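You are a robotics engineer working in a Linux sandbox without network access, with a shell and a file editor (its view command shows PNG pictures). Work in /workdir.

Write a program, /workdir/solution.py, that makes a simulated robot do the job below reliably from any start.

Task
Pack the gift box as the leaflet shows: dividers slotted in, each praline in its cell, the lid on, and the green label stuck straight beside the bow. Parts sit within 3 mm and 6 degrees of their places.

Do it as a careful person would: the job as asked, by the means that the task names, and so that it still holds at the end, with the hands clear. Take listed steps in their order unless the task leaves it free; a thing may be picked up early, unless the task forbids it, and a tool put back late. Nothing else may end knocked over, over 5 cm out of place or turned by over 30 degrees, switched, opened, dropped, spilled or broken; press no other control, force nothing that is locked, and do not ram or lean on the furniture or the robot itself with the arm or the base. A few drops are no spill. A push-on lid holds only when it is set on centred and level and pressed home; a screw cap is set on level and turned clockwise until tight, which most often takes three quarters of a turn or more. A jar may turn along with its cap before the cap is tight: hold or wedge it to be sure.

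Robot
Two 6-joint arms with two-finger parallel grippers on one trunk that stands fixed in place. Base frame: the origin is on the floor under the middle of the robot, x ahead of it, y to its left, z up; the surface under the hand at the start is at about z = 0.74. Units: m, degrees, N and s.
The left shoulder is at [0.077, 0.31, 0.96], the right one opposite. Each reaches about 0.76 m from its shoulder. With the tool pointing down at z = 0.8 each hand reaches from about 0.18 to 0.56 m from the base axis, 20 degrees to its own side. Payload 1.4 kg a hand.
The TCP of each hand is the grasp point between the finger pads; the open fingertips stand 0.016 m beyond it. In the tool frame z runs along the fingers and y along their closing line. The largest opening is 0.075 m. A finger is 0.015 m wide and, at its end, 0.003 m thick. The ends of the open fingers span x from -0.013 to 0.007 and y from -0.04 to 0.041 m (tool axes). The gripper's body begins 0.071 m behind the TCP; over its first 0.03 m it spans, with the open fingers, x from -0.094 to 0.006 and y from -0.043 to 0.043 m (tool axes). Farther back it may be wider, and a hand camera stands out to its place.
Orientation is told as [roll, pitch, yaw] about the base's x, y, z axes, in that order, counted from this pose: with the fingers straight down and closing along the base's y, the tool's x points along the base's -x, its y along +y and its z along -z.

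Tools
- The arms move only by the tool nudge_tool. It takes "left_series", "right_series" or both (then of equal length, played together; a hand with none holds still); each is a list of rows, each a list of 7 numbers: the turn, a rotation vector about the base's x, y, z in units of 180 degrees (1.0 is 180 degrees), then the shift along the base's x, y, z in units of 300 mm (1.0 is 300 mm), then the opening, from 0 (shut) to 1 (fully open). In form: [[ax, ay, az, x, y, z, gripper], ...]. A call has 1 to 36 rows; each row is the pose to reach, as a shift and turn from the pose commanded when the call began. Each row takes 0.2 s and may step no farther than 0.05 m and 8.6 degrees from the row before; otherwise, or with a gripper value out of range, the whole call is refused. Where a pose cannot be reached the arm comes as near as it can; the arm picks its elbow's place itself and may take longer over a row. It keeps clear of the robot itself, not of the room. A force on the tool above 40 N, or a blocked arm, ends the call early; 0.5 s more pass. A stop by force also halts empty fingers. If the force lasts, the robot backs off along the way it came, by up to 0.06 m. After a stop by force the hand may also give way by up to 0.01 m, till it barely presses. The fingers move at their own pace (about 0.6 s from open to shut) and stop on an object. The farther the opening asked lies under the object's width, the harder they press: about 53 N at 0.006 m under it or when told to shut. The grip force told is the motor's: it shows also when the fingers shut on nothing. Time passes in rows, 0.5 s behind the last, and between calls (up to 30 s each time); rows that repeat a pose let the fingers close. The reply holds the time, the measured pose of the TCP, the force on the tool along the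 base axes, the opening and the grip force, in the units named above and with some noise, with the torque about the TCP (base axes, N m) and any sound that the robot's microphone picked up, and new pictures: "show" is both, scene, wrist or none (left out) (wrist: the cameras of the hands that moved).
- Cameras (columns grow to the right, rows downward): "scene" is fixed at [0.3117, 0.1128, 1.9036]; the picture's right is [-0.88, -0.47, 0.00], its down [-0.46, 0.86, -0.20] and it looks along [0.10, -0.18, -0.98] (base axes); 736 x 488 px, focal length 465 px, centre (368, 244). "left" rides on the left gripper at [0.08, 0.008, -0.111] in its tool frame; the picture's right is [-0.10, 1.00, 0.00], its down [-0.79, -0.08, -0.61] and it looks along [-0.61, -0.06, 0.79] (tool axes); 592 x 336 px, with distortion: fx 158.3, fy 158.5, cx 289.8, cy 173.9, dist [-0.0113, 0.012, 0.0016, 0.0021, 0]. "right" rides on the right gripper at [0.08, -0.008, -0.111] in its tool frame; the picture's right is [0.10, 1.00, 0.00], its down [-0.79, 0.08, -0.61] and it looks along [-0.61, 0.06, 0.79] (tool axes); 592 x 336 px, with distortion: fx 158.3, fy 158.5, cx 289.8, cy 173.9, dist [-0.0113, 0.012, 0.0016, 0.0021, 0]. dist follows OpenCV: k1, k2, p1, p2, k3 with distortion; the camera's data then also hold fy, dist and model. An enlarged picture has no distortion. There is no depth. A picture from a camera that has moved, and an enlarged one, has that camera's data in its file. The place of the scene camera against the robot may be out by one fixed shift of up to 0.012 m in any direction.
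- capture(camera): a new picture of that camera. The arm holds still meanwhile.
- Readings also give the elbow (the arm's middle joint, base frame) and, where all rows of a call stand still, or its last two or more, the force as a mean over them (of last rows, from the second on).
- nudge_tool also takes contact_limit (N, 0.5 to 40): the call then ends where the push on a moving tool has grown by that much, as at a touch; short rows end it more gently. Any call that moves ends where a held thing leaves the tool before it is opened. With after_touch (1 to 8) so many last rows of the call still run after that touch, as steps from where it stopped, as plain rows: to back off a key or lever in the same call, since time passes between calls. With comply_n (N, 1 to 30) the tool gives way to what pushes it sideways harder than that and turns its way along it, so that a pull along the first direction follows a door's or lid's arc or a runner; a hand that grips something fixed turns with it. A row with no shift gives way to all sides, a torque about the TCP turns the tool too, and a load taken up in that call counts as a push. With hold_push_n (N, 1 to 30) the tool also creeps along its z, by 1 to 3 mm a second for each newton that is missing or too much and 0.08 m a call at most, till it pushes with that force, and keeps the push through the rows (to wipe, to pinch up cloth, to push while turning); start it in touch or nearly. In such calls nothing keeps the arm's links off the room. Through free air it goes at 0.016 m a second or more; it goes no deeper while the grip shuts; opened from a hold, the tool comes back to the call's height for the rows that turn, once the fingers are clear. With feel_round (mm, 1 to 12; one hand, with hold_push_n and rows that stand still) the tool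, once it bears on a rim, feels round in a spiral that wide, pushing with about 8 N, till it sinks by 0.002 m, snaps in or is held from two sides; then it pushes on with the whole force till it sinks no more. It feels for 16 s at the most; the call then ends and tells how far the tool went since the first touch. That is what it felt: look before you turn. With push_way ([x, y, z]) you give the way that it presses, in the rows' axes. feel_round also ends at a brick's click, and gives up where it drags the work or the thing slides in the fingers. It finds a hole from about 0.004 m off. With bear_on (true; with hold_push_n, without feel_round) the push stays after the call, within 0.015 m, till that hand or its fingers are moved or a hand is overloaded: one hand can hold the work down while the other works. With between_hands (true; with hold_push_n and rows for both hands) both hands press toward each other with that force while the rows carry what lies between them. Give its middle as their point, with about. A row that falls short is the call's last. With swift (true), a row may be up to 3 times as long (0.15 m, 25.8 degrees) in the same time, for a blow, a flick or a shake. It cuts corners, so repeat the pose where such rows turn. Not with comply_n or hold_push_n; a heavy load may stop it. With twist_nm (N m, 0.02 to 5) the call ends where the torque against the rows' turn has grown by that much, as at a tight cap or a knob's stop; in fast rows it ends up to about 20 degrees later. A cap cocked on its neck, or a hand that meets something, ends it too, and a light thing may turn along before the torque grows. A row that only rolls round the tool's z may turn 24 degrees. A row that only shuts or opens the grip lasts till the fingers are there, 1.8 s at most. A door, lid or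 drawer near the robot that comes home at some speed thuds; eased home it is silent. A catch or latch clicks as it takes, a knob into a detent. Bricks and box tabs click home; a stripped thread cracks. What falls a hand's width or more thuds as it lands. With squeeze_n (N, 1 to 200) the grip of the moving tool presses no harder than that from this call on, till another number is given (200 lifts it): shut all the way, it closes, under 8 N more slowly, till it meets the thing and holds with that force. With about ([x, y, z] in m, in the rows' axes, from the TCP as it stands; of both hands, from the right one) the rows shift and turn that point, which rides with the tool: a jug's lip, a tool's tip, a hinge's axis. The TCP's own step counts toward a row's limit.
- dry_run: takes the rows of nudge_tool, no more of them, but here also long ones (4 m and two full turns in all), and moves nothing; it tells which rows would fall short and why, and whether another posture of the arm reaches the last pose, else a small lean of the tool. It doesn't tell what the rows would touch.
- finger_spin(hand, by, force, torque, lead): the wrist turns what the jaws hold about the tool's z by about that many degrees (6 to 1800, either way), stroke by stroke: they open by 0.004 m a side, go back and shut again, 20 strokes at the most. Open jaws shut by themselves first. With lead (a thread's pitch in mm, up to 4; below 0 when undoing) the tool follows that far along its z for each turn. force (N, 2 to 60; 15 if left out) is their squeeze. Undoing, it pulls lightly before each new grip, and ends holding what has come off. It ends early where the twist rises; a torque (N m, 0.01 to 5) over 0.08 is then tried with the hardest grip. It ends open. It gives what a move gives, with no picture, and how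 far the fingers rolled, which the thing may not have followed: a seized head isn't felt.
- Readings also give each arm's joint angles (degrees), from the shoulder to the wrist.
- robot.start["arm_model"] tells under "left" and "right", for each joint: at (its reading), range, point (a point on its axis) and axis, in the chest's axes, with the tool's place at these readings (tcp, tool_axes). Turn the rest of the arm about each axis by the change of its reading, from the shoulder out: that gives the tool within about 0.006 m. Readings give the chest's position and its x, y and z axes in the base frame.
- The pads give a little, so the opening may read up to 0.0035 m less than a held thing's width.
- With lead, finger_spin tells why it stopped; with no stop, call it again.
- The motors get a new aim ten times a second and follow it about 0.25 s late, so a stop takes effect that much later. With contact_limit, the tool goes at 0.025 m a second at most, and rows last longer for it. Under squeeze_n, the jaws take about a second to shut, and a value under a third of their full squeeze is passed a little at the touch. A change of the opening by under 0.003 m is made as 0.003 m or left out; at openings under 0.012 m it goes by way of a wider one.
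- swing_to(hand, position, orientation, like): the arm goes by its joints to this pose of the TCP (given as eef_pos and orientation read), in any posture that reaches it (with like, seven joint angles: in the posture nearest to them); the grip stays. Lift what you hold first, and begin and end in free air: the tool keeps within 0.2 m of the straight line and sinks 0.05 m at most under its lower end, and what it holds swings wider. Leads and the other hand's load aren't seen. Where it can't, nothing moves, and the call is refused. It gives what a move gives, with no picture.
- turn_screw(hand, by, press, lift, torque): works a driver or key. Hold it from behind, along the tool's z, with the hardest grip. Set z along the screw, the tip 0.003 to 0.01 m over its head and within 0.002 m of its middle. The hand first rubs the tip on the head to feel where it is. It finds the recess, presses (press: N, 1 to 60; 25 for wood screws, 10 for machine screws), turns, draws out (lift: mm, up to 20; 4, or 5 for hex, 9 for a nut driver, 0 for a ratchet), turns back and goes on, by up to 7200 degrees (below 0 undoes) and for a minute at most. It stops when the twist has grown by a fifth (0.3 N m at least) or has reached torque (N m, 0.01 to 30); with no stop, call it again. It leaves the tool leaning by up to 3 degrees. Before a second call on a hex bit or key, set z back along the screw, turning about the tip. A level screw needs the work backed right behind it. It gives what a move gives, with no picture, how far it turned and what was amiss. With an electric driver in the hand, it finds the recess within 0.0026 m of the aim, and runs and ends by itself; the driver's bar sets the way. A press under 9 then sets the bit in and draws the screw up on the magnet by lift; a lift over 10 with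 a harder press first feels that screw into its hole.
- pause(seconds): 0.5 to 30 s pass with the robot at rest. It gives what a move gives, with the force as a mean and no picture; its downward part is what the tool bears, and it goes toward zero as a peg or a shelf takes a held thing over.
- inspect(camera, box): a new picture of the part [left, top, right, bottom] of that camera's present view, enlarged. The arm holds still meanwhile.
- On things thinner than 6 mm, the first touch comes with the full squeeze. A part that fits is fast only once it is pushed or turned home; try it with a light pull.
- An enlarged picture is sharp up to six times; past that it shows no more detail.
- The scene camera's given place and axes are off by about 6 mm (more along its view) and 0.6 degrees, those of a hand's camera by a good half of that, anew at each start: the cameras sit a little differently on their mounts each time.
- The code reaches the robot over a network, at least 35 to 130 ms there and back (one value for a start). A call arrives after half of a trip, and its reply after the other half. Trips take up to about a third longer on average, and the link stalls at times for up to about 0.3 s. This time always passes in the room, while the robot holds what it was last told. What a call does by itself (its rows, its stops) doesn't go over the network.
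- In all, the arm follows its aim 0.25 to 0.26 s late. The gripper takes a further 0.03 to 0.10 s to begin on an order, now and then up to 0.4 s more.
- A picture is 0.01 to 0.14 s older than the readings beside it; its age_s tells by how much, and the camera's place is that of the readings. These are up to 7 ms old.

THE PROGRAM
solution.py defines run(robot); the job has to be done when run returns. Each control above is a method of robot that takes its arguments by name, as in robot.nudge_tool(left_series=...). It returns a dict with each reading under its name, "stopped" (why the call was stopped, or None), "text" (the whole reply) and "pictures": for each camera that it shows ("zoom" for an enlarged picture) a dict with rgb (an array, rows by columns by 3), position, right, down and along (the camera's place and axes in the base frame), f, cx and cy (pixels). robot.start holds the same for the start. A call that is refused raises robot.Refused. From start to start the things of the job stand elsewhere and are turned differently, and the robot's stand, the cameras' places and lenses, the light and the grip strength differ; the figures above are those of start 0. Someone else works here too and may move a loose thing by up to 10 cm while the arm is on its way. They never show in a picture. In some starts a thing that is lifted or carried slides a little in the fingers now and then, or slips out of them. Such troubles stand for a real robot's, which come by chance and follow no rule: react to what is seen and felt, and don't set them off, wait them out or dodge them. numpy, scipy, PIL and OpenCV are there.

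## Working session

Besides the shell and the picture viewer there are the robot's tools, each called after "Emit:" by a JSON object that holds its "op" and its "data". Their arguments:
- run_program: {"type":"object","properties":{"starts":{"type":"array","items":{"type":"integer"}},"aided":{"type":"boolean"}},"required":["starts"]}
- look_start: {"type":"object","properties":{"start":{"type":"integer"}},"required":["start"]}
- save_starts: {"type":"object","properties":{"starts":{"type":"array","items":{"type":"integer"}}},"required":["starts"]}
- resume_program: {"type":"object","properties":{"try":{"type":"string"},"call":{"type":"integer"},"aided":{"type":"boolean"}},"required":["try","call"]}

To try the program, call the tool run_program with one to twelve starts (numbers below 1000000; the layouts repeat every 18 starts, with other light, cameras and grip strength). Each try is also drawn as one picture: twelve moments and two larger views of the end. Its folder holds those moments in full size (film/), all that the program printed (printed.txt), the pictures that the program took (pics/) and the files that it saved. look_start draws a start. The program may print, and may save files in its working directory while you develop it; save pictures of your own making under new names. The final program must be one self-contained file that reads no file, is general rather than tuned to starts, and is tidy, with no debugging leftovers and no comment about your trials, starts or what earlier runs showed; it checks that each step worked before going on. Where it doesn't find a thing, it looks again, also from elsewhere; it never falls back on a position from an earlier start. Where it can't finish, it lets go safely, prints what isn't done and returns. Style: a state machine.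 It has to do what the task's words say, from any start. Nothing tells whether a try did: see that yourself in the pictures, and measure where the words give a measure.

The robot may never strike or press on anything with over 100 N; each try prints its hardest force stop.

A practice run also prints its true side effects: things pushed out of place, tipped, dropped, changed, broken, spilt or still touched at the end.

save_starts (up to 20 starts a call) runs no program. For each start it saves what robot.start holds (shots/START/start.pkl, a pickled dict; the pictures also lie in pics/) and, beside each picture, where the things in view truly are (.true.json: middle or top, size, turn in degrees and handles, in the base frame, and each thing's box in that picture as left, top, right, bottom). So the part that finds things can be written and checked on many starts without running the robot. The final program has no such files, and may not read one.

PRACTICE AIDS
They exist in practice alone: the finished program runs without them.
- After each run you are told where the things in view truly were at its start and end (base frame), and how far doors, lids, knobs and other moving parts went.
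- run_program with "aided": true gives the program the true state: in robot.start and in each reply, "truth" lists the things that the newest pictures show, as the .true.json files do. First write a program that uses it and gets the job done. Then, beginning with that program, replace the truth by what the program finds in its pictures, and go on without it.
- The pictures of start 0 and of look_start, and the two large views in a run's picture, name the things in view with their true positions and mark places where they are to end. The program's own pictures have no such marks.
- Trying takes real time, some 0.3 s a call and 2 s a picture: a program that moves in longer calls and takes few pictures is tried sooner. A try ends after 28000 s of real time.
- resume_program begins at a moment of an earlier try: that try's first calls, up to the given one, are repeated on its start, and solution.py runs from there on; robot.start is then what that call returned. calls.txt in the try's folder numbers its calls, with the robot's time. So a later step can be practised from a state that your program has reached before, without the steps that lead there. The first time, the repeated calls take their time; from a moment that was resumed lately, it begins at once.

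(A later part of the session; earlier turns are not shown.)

```bash
cd /workdir; md5sum solution.py keep/final_096.py; cat runs/096_start599/printed.txt | tail -20; cat tmp/pics.py | head -40
```

```text
50a974609262512a31d6a11f4d9b82ae  solution.py
50a974609262512a31d6a11f4d9b82ae  keep/final_096.py
Giving up: the green pistachio praline is not where it was
Not done: pack a green pistachio praline, put the lid on, stick the label on
import sys, glob, cv2, numpy as np, os
run = sys.argv[1]; a, b = int(sys.argv[2]), int(sys.argv[3]); step = int(sys.argv[4]) if len(sys.argv) > 4 else 1
fs = sorted(glob.glob('/workdir/runs/%s/pics/*.png' % run), key=lambda f: int(os.path.basename(f).split('_')[0]))
fs = fs[a:b or None:step]
ims = []
for f in fs:
    im = cv2.resize(cv2.imread(f), (444, 252), interpolation=cv2.INTER_AREA)
    cv2.putText(im, os.path.basename(f)[:-4], (4, 16), 0, .55, (0, 255, 255), 2); ims.append(im)
c = 4; ims += [ims[0] * 0] * (-len(ims) % c)
cv2.imwrite('/workdir/tmp/%s.png' % (sys.argv[5] if len(sys.argv) > 5 else 'a'), np.vstack([np.hstack(ims[i:i + c]) for i in range(0, len(ims), c)]))
```

```bash
cd /workdir; python3 tmp/pics.py 096_start599 -24 0 1 a; tail -60 runs/096_start599/calls.txt | cut -c1-200; ls runs/096_start599 | head -20
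```

```text
702 1452.7 s inspect
703 1459.5 s nudge_tool
704 1459.5 s inspect
705 1461.3 s nudge_tool
706 1462.6 s nudge_tool
707 1463.4 s swing_to
708 1464.2 s swing_to
709 1481.4 s nudge_tool
710 1481.5 s inspect
711 1488.3 s nudge_tool
712 1488.4 s inspect
713 1490.1 s nudge_tool
714 1491.5 s nudge_tool
715 1492.2 s swing_to
716 1493.0 s swing_to
717 1510.4 s nudge_tool
718 1510.5 s inspect
719 1516.9 s nudge_tool
720 1517.1 s inspect
721 1518.8 s nudge_tool
722 1520.2 s nudge_tool
723 1521.0 s swing_to
724 1521.7 s swing_to
725 1539.8 s nudge_tool
726 1539.9 s inspect
727 1546.7 s nudge_tool
728 1546.8 s inspect
729 1548.5 s nudge_tool
730 1549.9 s nudge_tool
731 1550.7 s swing_to
732 1551.5 s swing_to
733 1568.8 s nudge_tool
734 1568.9 s inspect
735 1575.6 s nudge_tool
736 1575.6 s inspect
737 1577.4 s nudge_tool
738 1578.8 s nudge_tool
739 1579.5 s swing_to
740 1580.3 s swing_to
741 1598.0 s nudge_tool
742 1598.0 s inspect
743 1604.7 s nudge_tool
744 1604.8 s inspect
745 1606.5 s nudge_tool
746 1607.9 s nudge_tool
747 1608.7 s swing_to
748 1609.4 s swing_to
749 1627.5 s nudge_tool
750 1627.5 s inspect
751 1634.2 s nudge_tool
752 1634.2 s inspect
753 1636.0 s nudge_tool
754 1637.3 s nudge_tool
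755 1638.1 s swing_to
756 1638.9 s swing_to
757 1657.0 s nudge_tool
758 1657.1 s inspect
759 1663.7 s nudge_tool
760 1663.8 s inspect
761 1669.7 s nudge_tool
calls.txt
film
film.png
pics
printed.txt
solution.py
```

View /workdir/tmp/a.png

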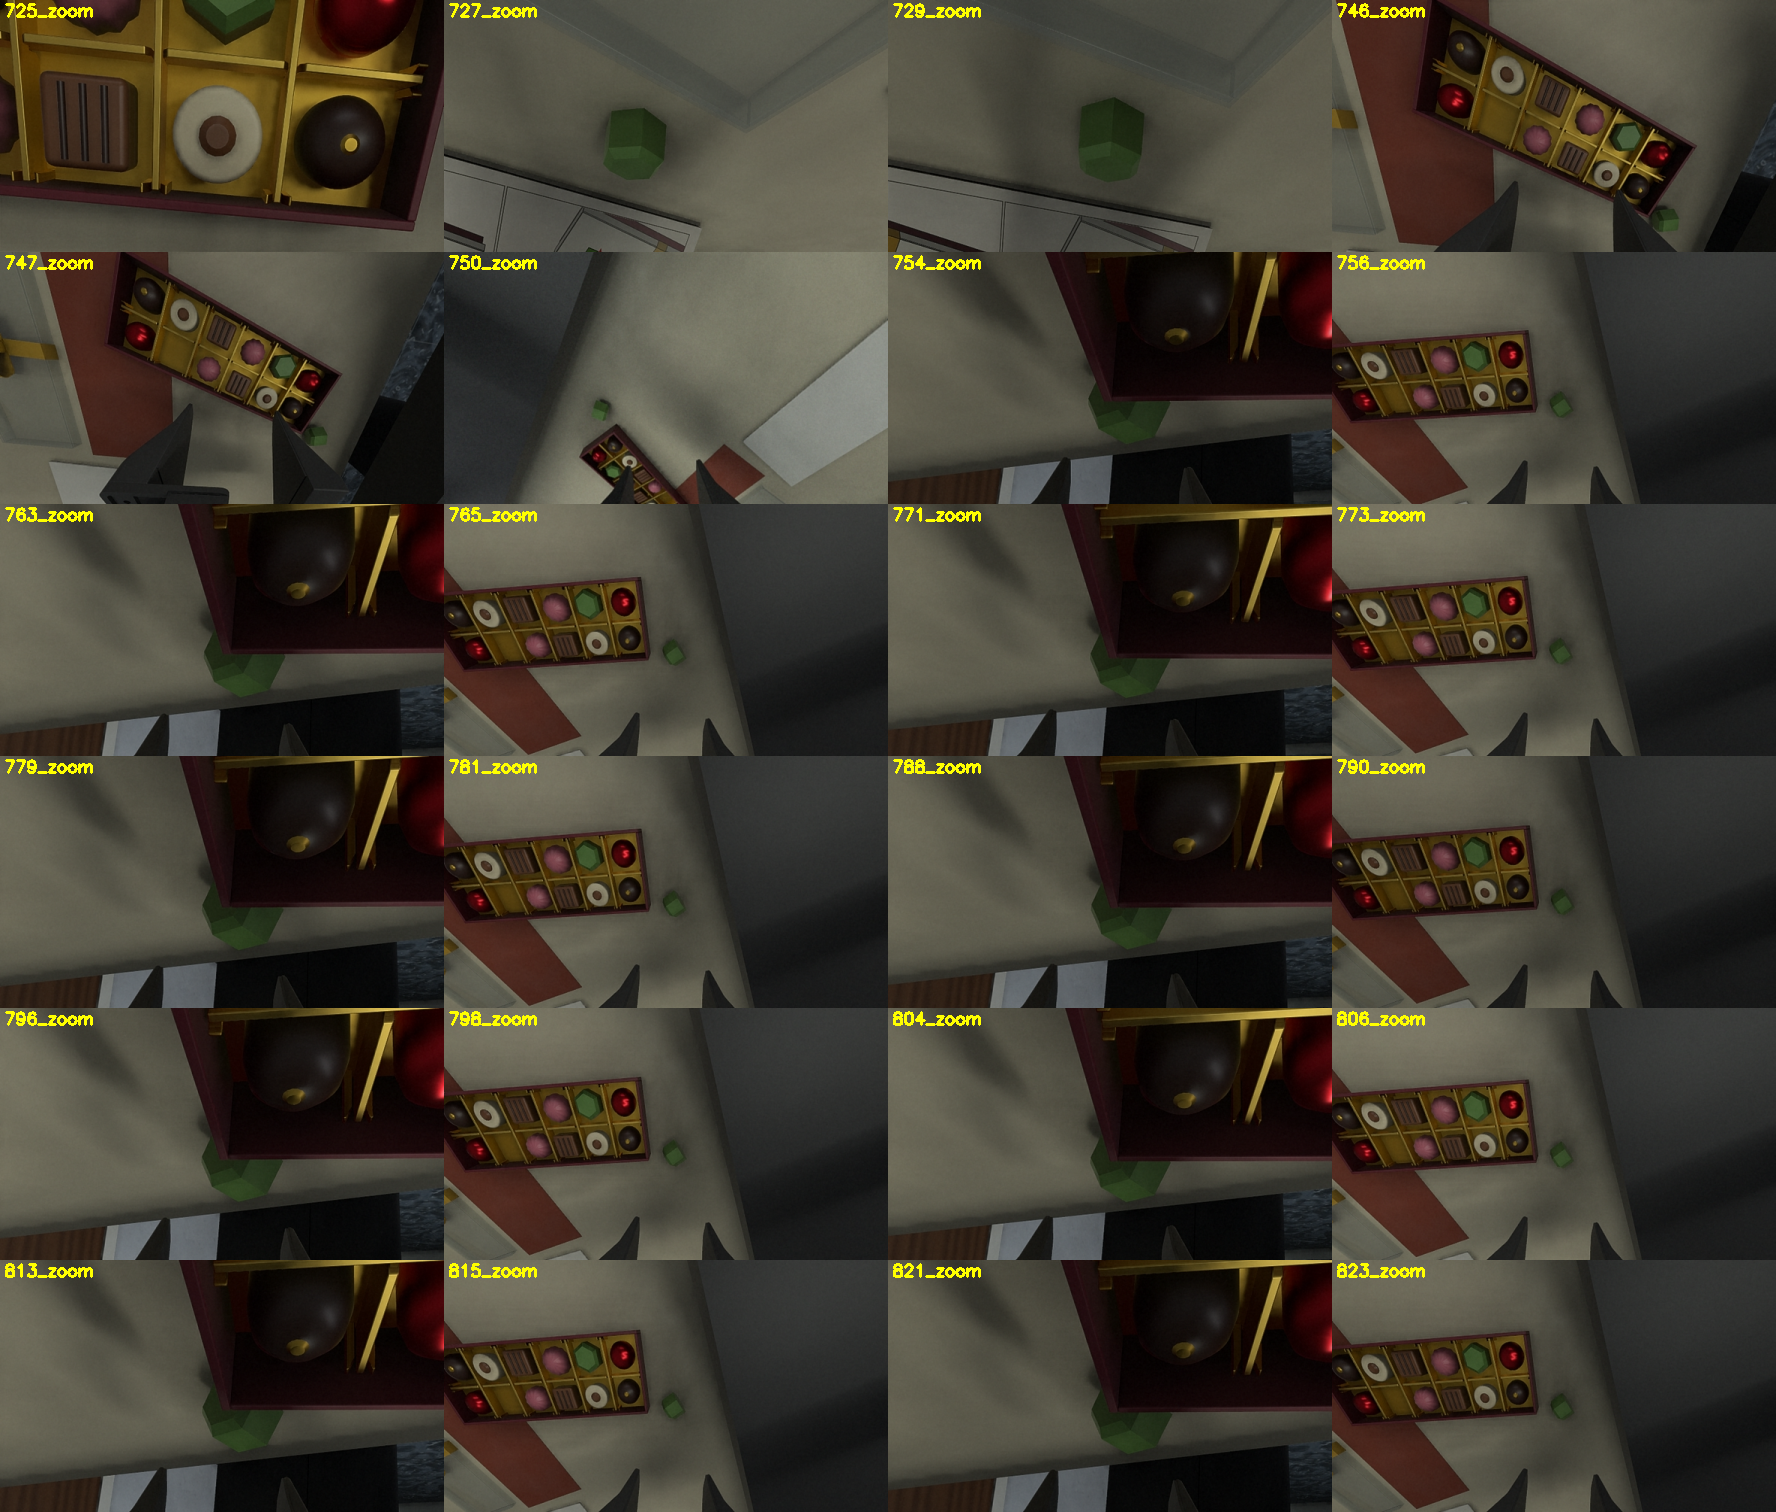

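View /workdir/runs/096_start599/film.png

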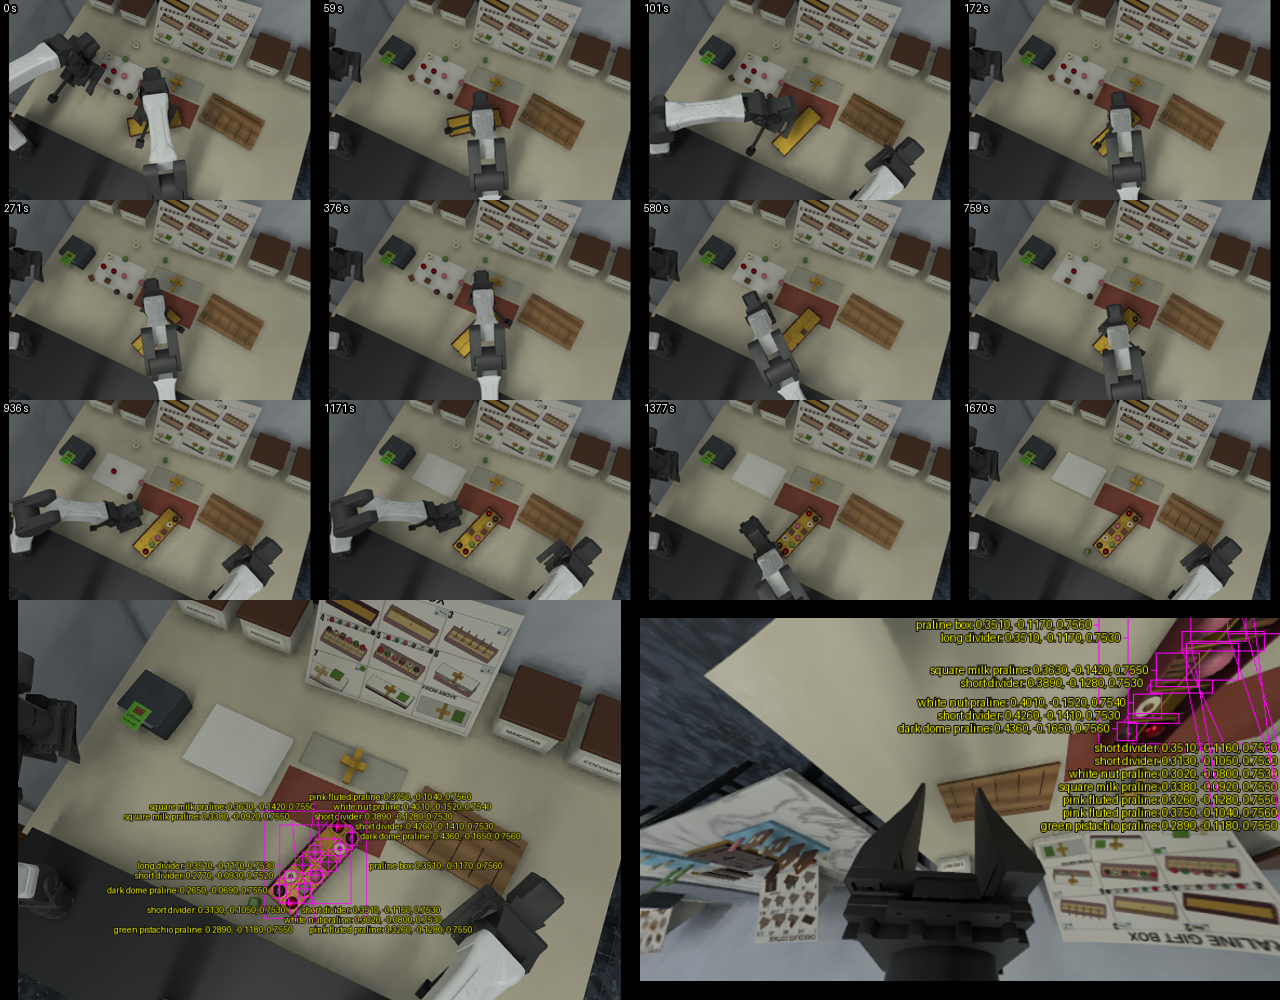

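```bash
cd /workdir; python3 - <<'E'
import glob, os, cv2, numpy as np
ims=[]
for s in range(598,610):
    fs = sorted(glob.glob('runs/096_start%d/pics/*.png'%s), key=lambda f:int(os.path.basename(f).split('_')[0]))
    im=cv2.resize(cv2.imread(fs[-1]),(480,300),interpolation=cv2.INTER_AREA)
    cv2.putText(im,str(s),(4,20),0,.7,(0,255,255),2); ims.append(im)
cv2.imwrite('tmp/end096.png',np.vstack([np.hstack(ims[i:i+4]) for i in range(0,12,4)]))
E
```

```text
(no output)
```

View /workdir/tmp/end096.png

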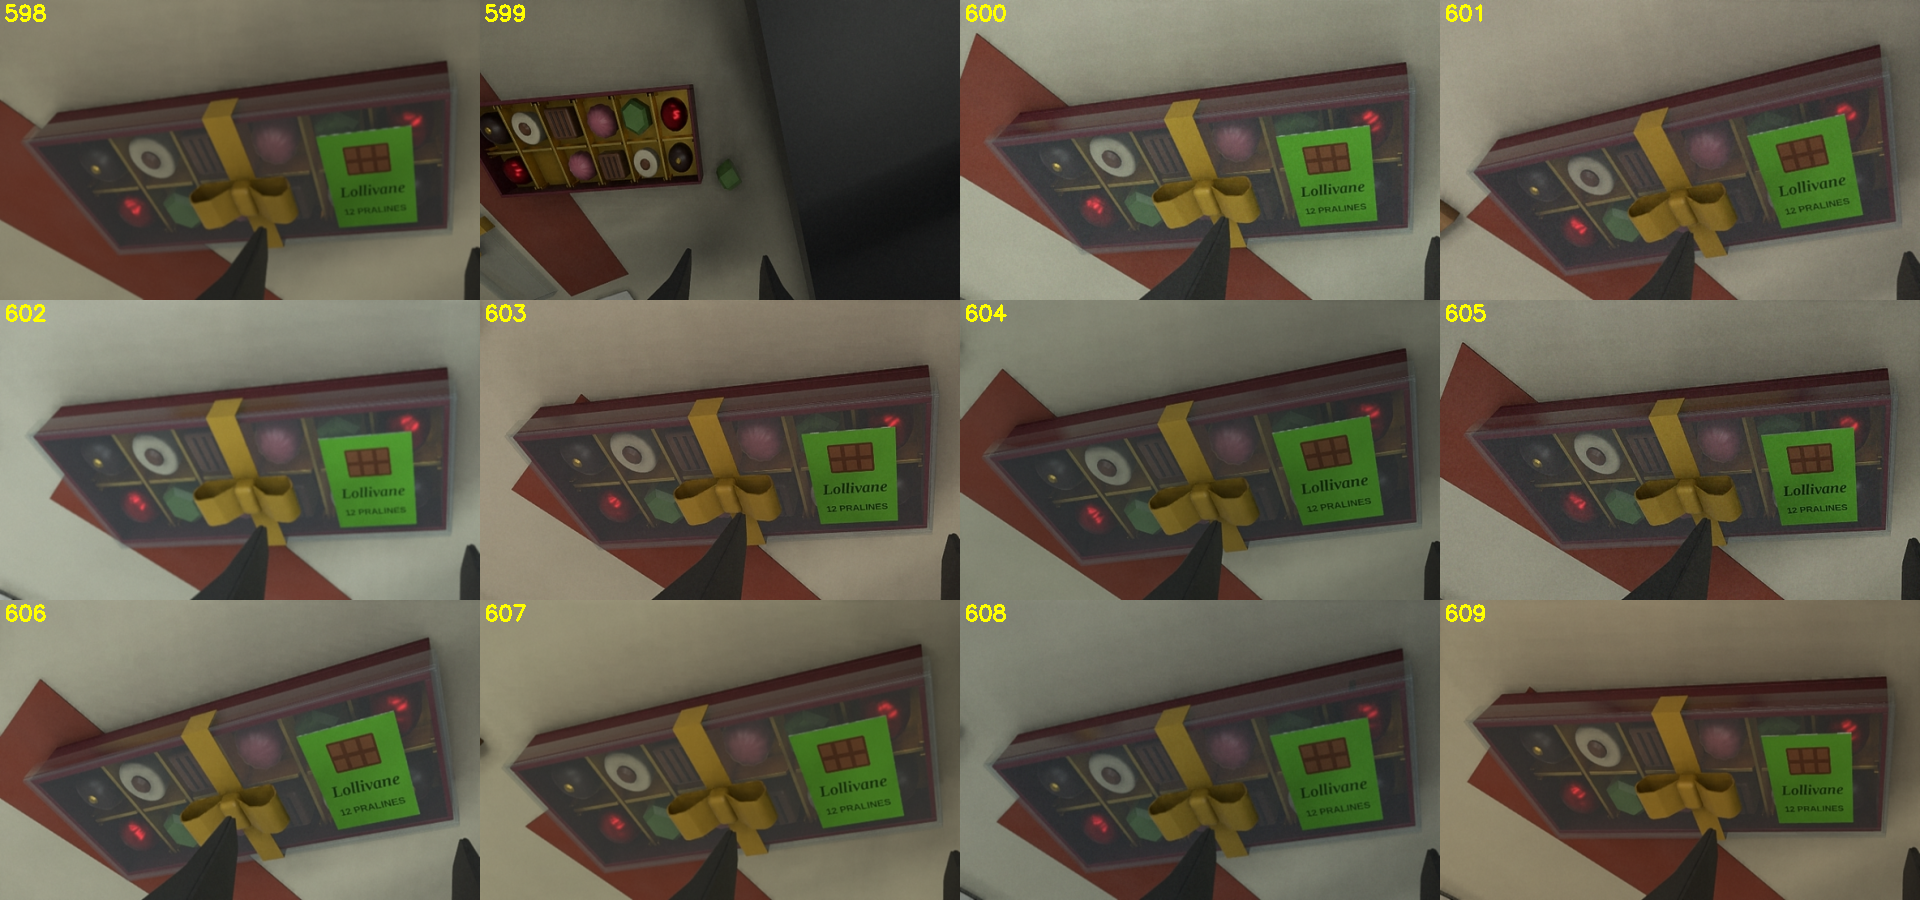

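```bash
cd /workdir; sed -n '668,700p' runs/096_start599/calls.txt | cut -c1-220; python3 - <<'E'
import glob, os
fs = sorted(glob.glob('runs/096_start599/pics/*.png'), key=lambda f:int(os.path.basename(f).split('_')[0]))
print([os.path.basename(f) for f in fs[-28:-16]])
E
grep -n -i -E "^(CELL|PITCH|BOX|ROW|COL)[A-Z_]* *=|def cell" solution.py; grep -l -i "true\|truth" runs/096_start607/*.txt; cat runs/096_start607/printed.txt | head
```

```text
668 1349.6 s inspect
669 1352.1 s nudge_tool
670 1352.1 s inspect
671 1355.2 s nudge_tool
672 1356.7 s nudge_tool
673 1358.3 s nudge_tool
674 1359.9 s nudge_tool
675 1361.2 s nudge_tool
676 1362.8 s nudge_tool
677 1364.4 s nudge_tool
678 1366.6 s nudge_tool
679 1377.3 s nudge_tool
680 1378.7 s nudge_tool
681 1379.5 s nudge_tool
682 1380.8 s nudge_tool
683 1381.6 s swing_to
684 1382.4 s swing_to
685 1388.6 s nudge_tool
686 1388.7 s inspect
687 1388.8 s inspect
688 1393.8 s nudge_tool
689 1398.2 s nudge_tool
690 1398.2 s inspect
691 1413.4 s nudge_tool
692 1421.3 s nudge_tool
693 1424.1 s nudge_tool
694 1424.1 s inspect
695 1431.2 s nudge_tool
696 1431.2 s inspect
697 1432.9 s nudge_tool
698 1434.3 s nudge_tool
699 1435.1 s swing_to
700 1435.8 s swing_to
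['710_zoom.png', '711_zoom.png', '714_zoom.png', '724_zoom.png', '725_zoom.png', '727_zoom.png', '729_zoom.png', '746_zoom.png', '747_zoom.png', '750_zoom.png', '754_zoom.png', '756_zoom.png']
361:COLOURS = {
691:BOX = Shape("box", (BOX_LENGTH, BOX_WIDTH, BOX_HEIGHT), box_edges, (0.14, [
921:CELLS = ([Praline(kind, shift((k - 2.5) * PITCH, PITCH / 2, FLOOR)) for k, kind in enumerate(KINDS)]
1365:def cell_grips(height, best_tilt=15):
1727:    def cell_cost(self, tool):
The gift box is packed.
```

View /workdir/runs/096_start607/film.png

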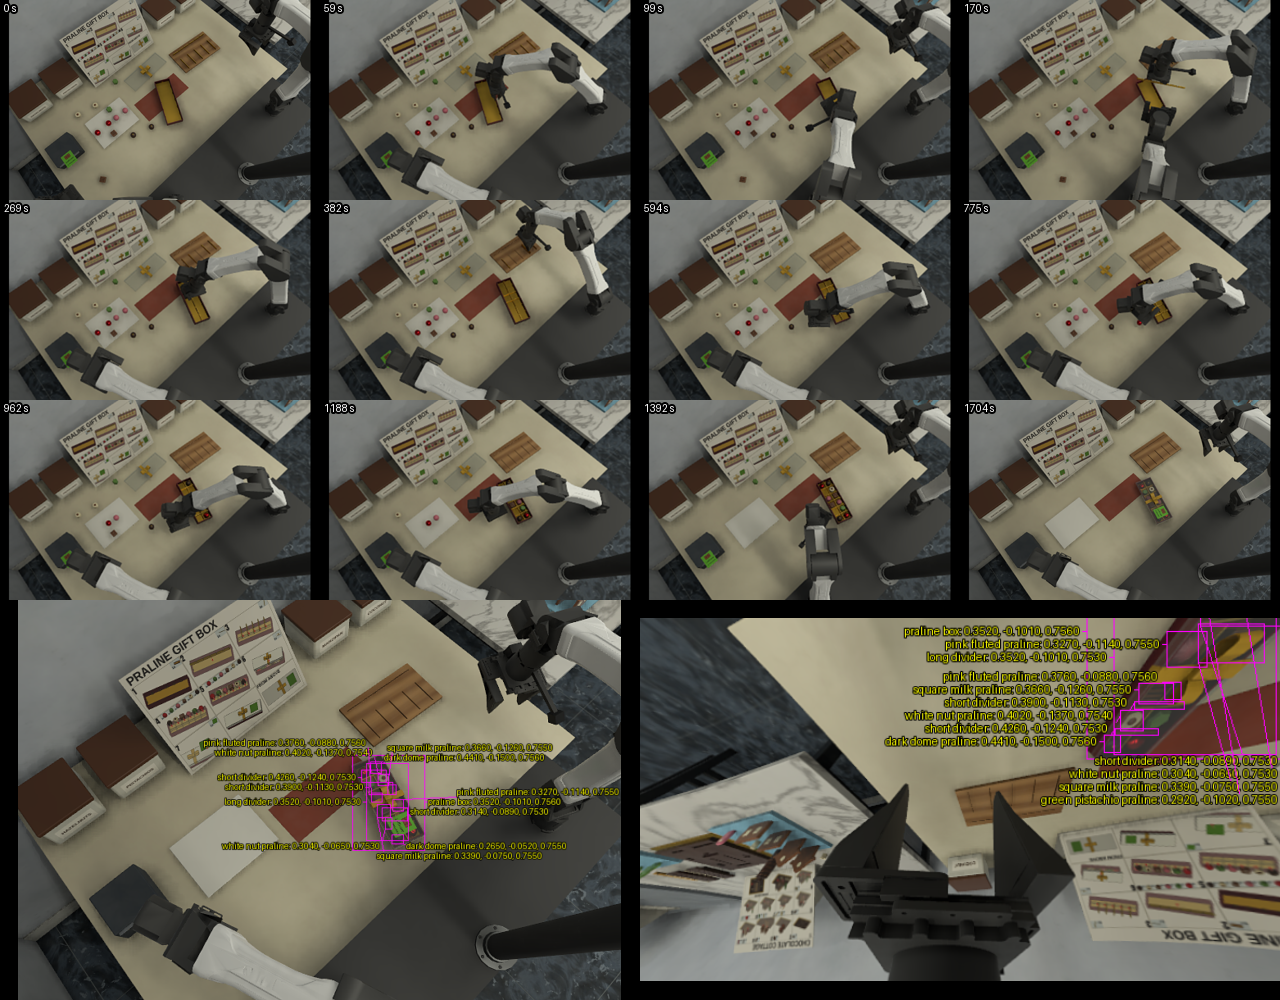

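```bash
cd /workdir; grep -n -E "PITCH *(,|=)|PITCH.*= " solution.py | head -3; sed -n 921,923p solution.py; python3 - <<'E'
import numpy as np, re
src=open('/workdir/solution.py').read()
import importlib.util
spec=importlib.util.spec_from_file_location('s','/workdir/solution.py'); s=importlib.util.module_from_spec(spec); spec.loader.exec_module(s)
P=s.PITCH; print(P)
pts={'dome':((.441,-.150),2.5,-.5),'nut':((.402,-.137),1.5,-.5),'sq':((.366,-.126),.5,-.5),'pink':((.327,-.114),-.5,-.5),'green':((.292,-.102),-1.5,-.5),
'pink2':((.376,-.088),.5,.5),'sq2':((.339,-.075),-.5,.5),'nut2':((.304,-.065),-1.5,.5),'dome2':((.265,-.052),-2.5,.5),
'd2':((.426,-.124),2,0),'d1':((.390,-.113),1,0),'d-1':((.314,-.089),-1,0)}
for yaw in(-17.5,-18):
    a=np.radians(yaw);R=np.array([[np.cos(a),np.sin(a)],[-np.sin(a),np.cos(a)]])
    print(yaw,{k:round(float(np.linalg.norm(R@(np.array(p)-[.352,-.101])-np.array([u,v])*P))*1e3,1) for k,(p,u,v) in pts.items()})
E
md5sum solution.py; rm -rf __pycache__
```

```text
601:BOX_LENGTH, BOX_WIDTH, BOX_HEIGHT, WALL, FLOOR, PITCH = 0.239, 0.082, 0.030, 0.003, 0.004, 0.039
921:CELLS = ([Praline(kind, shift((k - 2.5) * PITCH, PITCH / 2, FLOOR)) for k, kind in enumerate(KINDS)]
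922:         + [Praline(kind, shift((k - 2.5) * PITCH, -PITCH / 2, FLOOR)) for k, kind in enumerate(KINDS[::-1])])
CELLS = ([Praline(kind, shift((k - 2.5) * PITCH, PITCH / 2, FLOOR)) for k, kind in enumerate(KINDS)]
         + [Praline(kind, shift((k - 2.5) * PITCH, -PITCH / 2, FLOOR)) for k, kind in enumerate(KINDS[::-1])])

0.039
-17.5 {'dome': 2.2, 'nut': 0.2, 'sq': 1.4, 'pink': 0.6, 'green': 1.7, 'pink2': 0.5, 'sq2': 1.6, 'nut2': 1.9, 'dome2': 1.1, 'd2': 0.6, 'd1': 0.8, 'd-1': 0.8}
-18 {'dome': 2.3, 'nut': 0.7, 'sq': 1.5, 'pink': 0.6, 'green': 1.7, 'pink2': 0.7, 'sq2': 1.5, 'nut2': 1.7, 'dome2': 0.4, 'd2': 1.1, 'd1': 0.9, 'd-1': 0.9}
50a974609262512a31d6a11f4d9b82ae  solution.py
```

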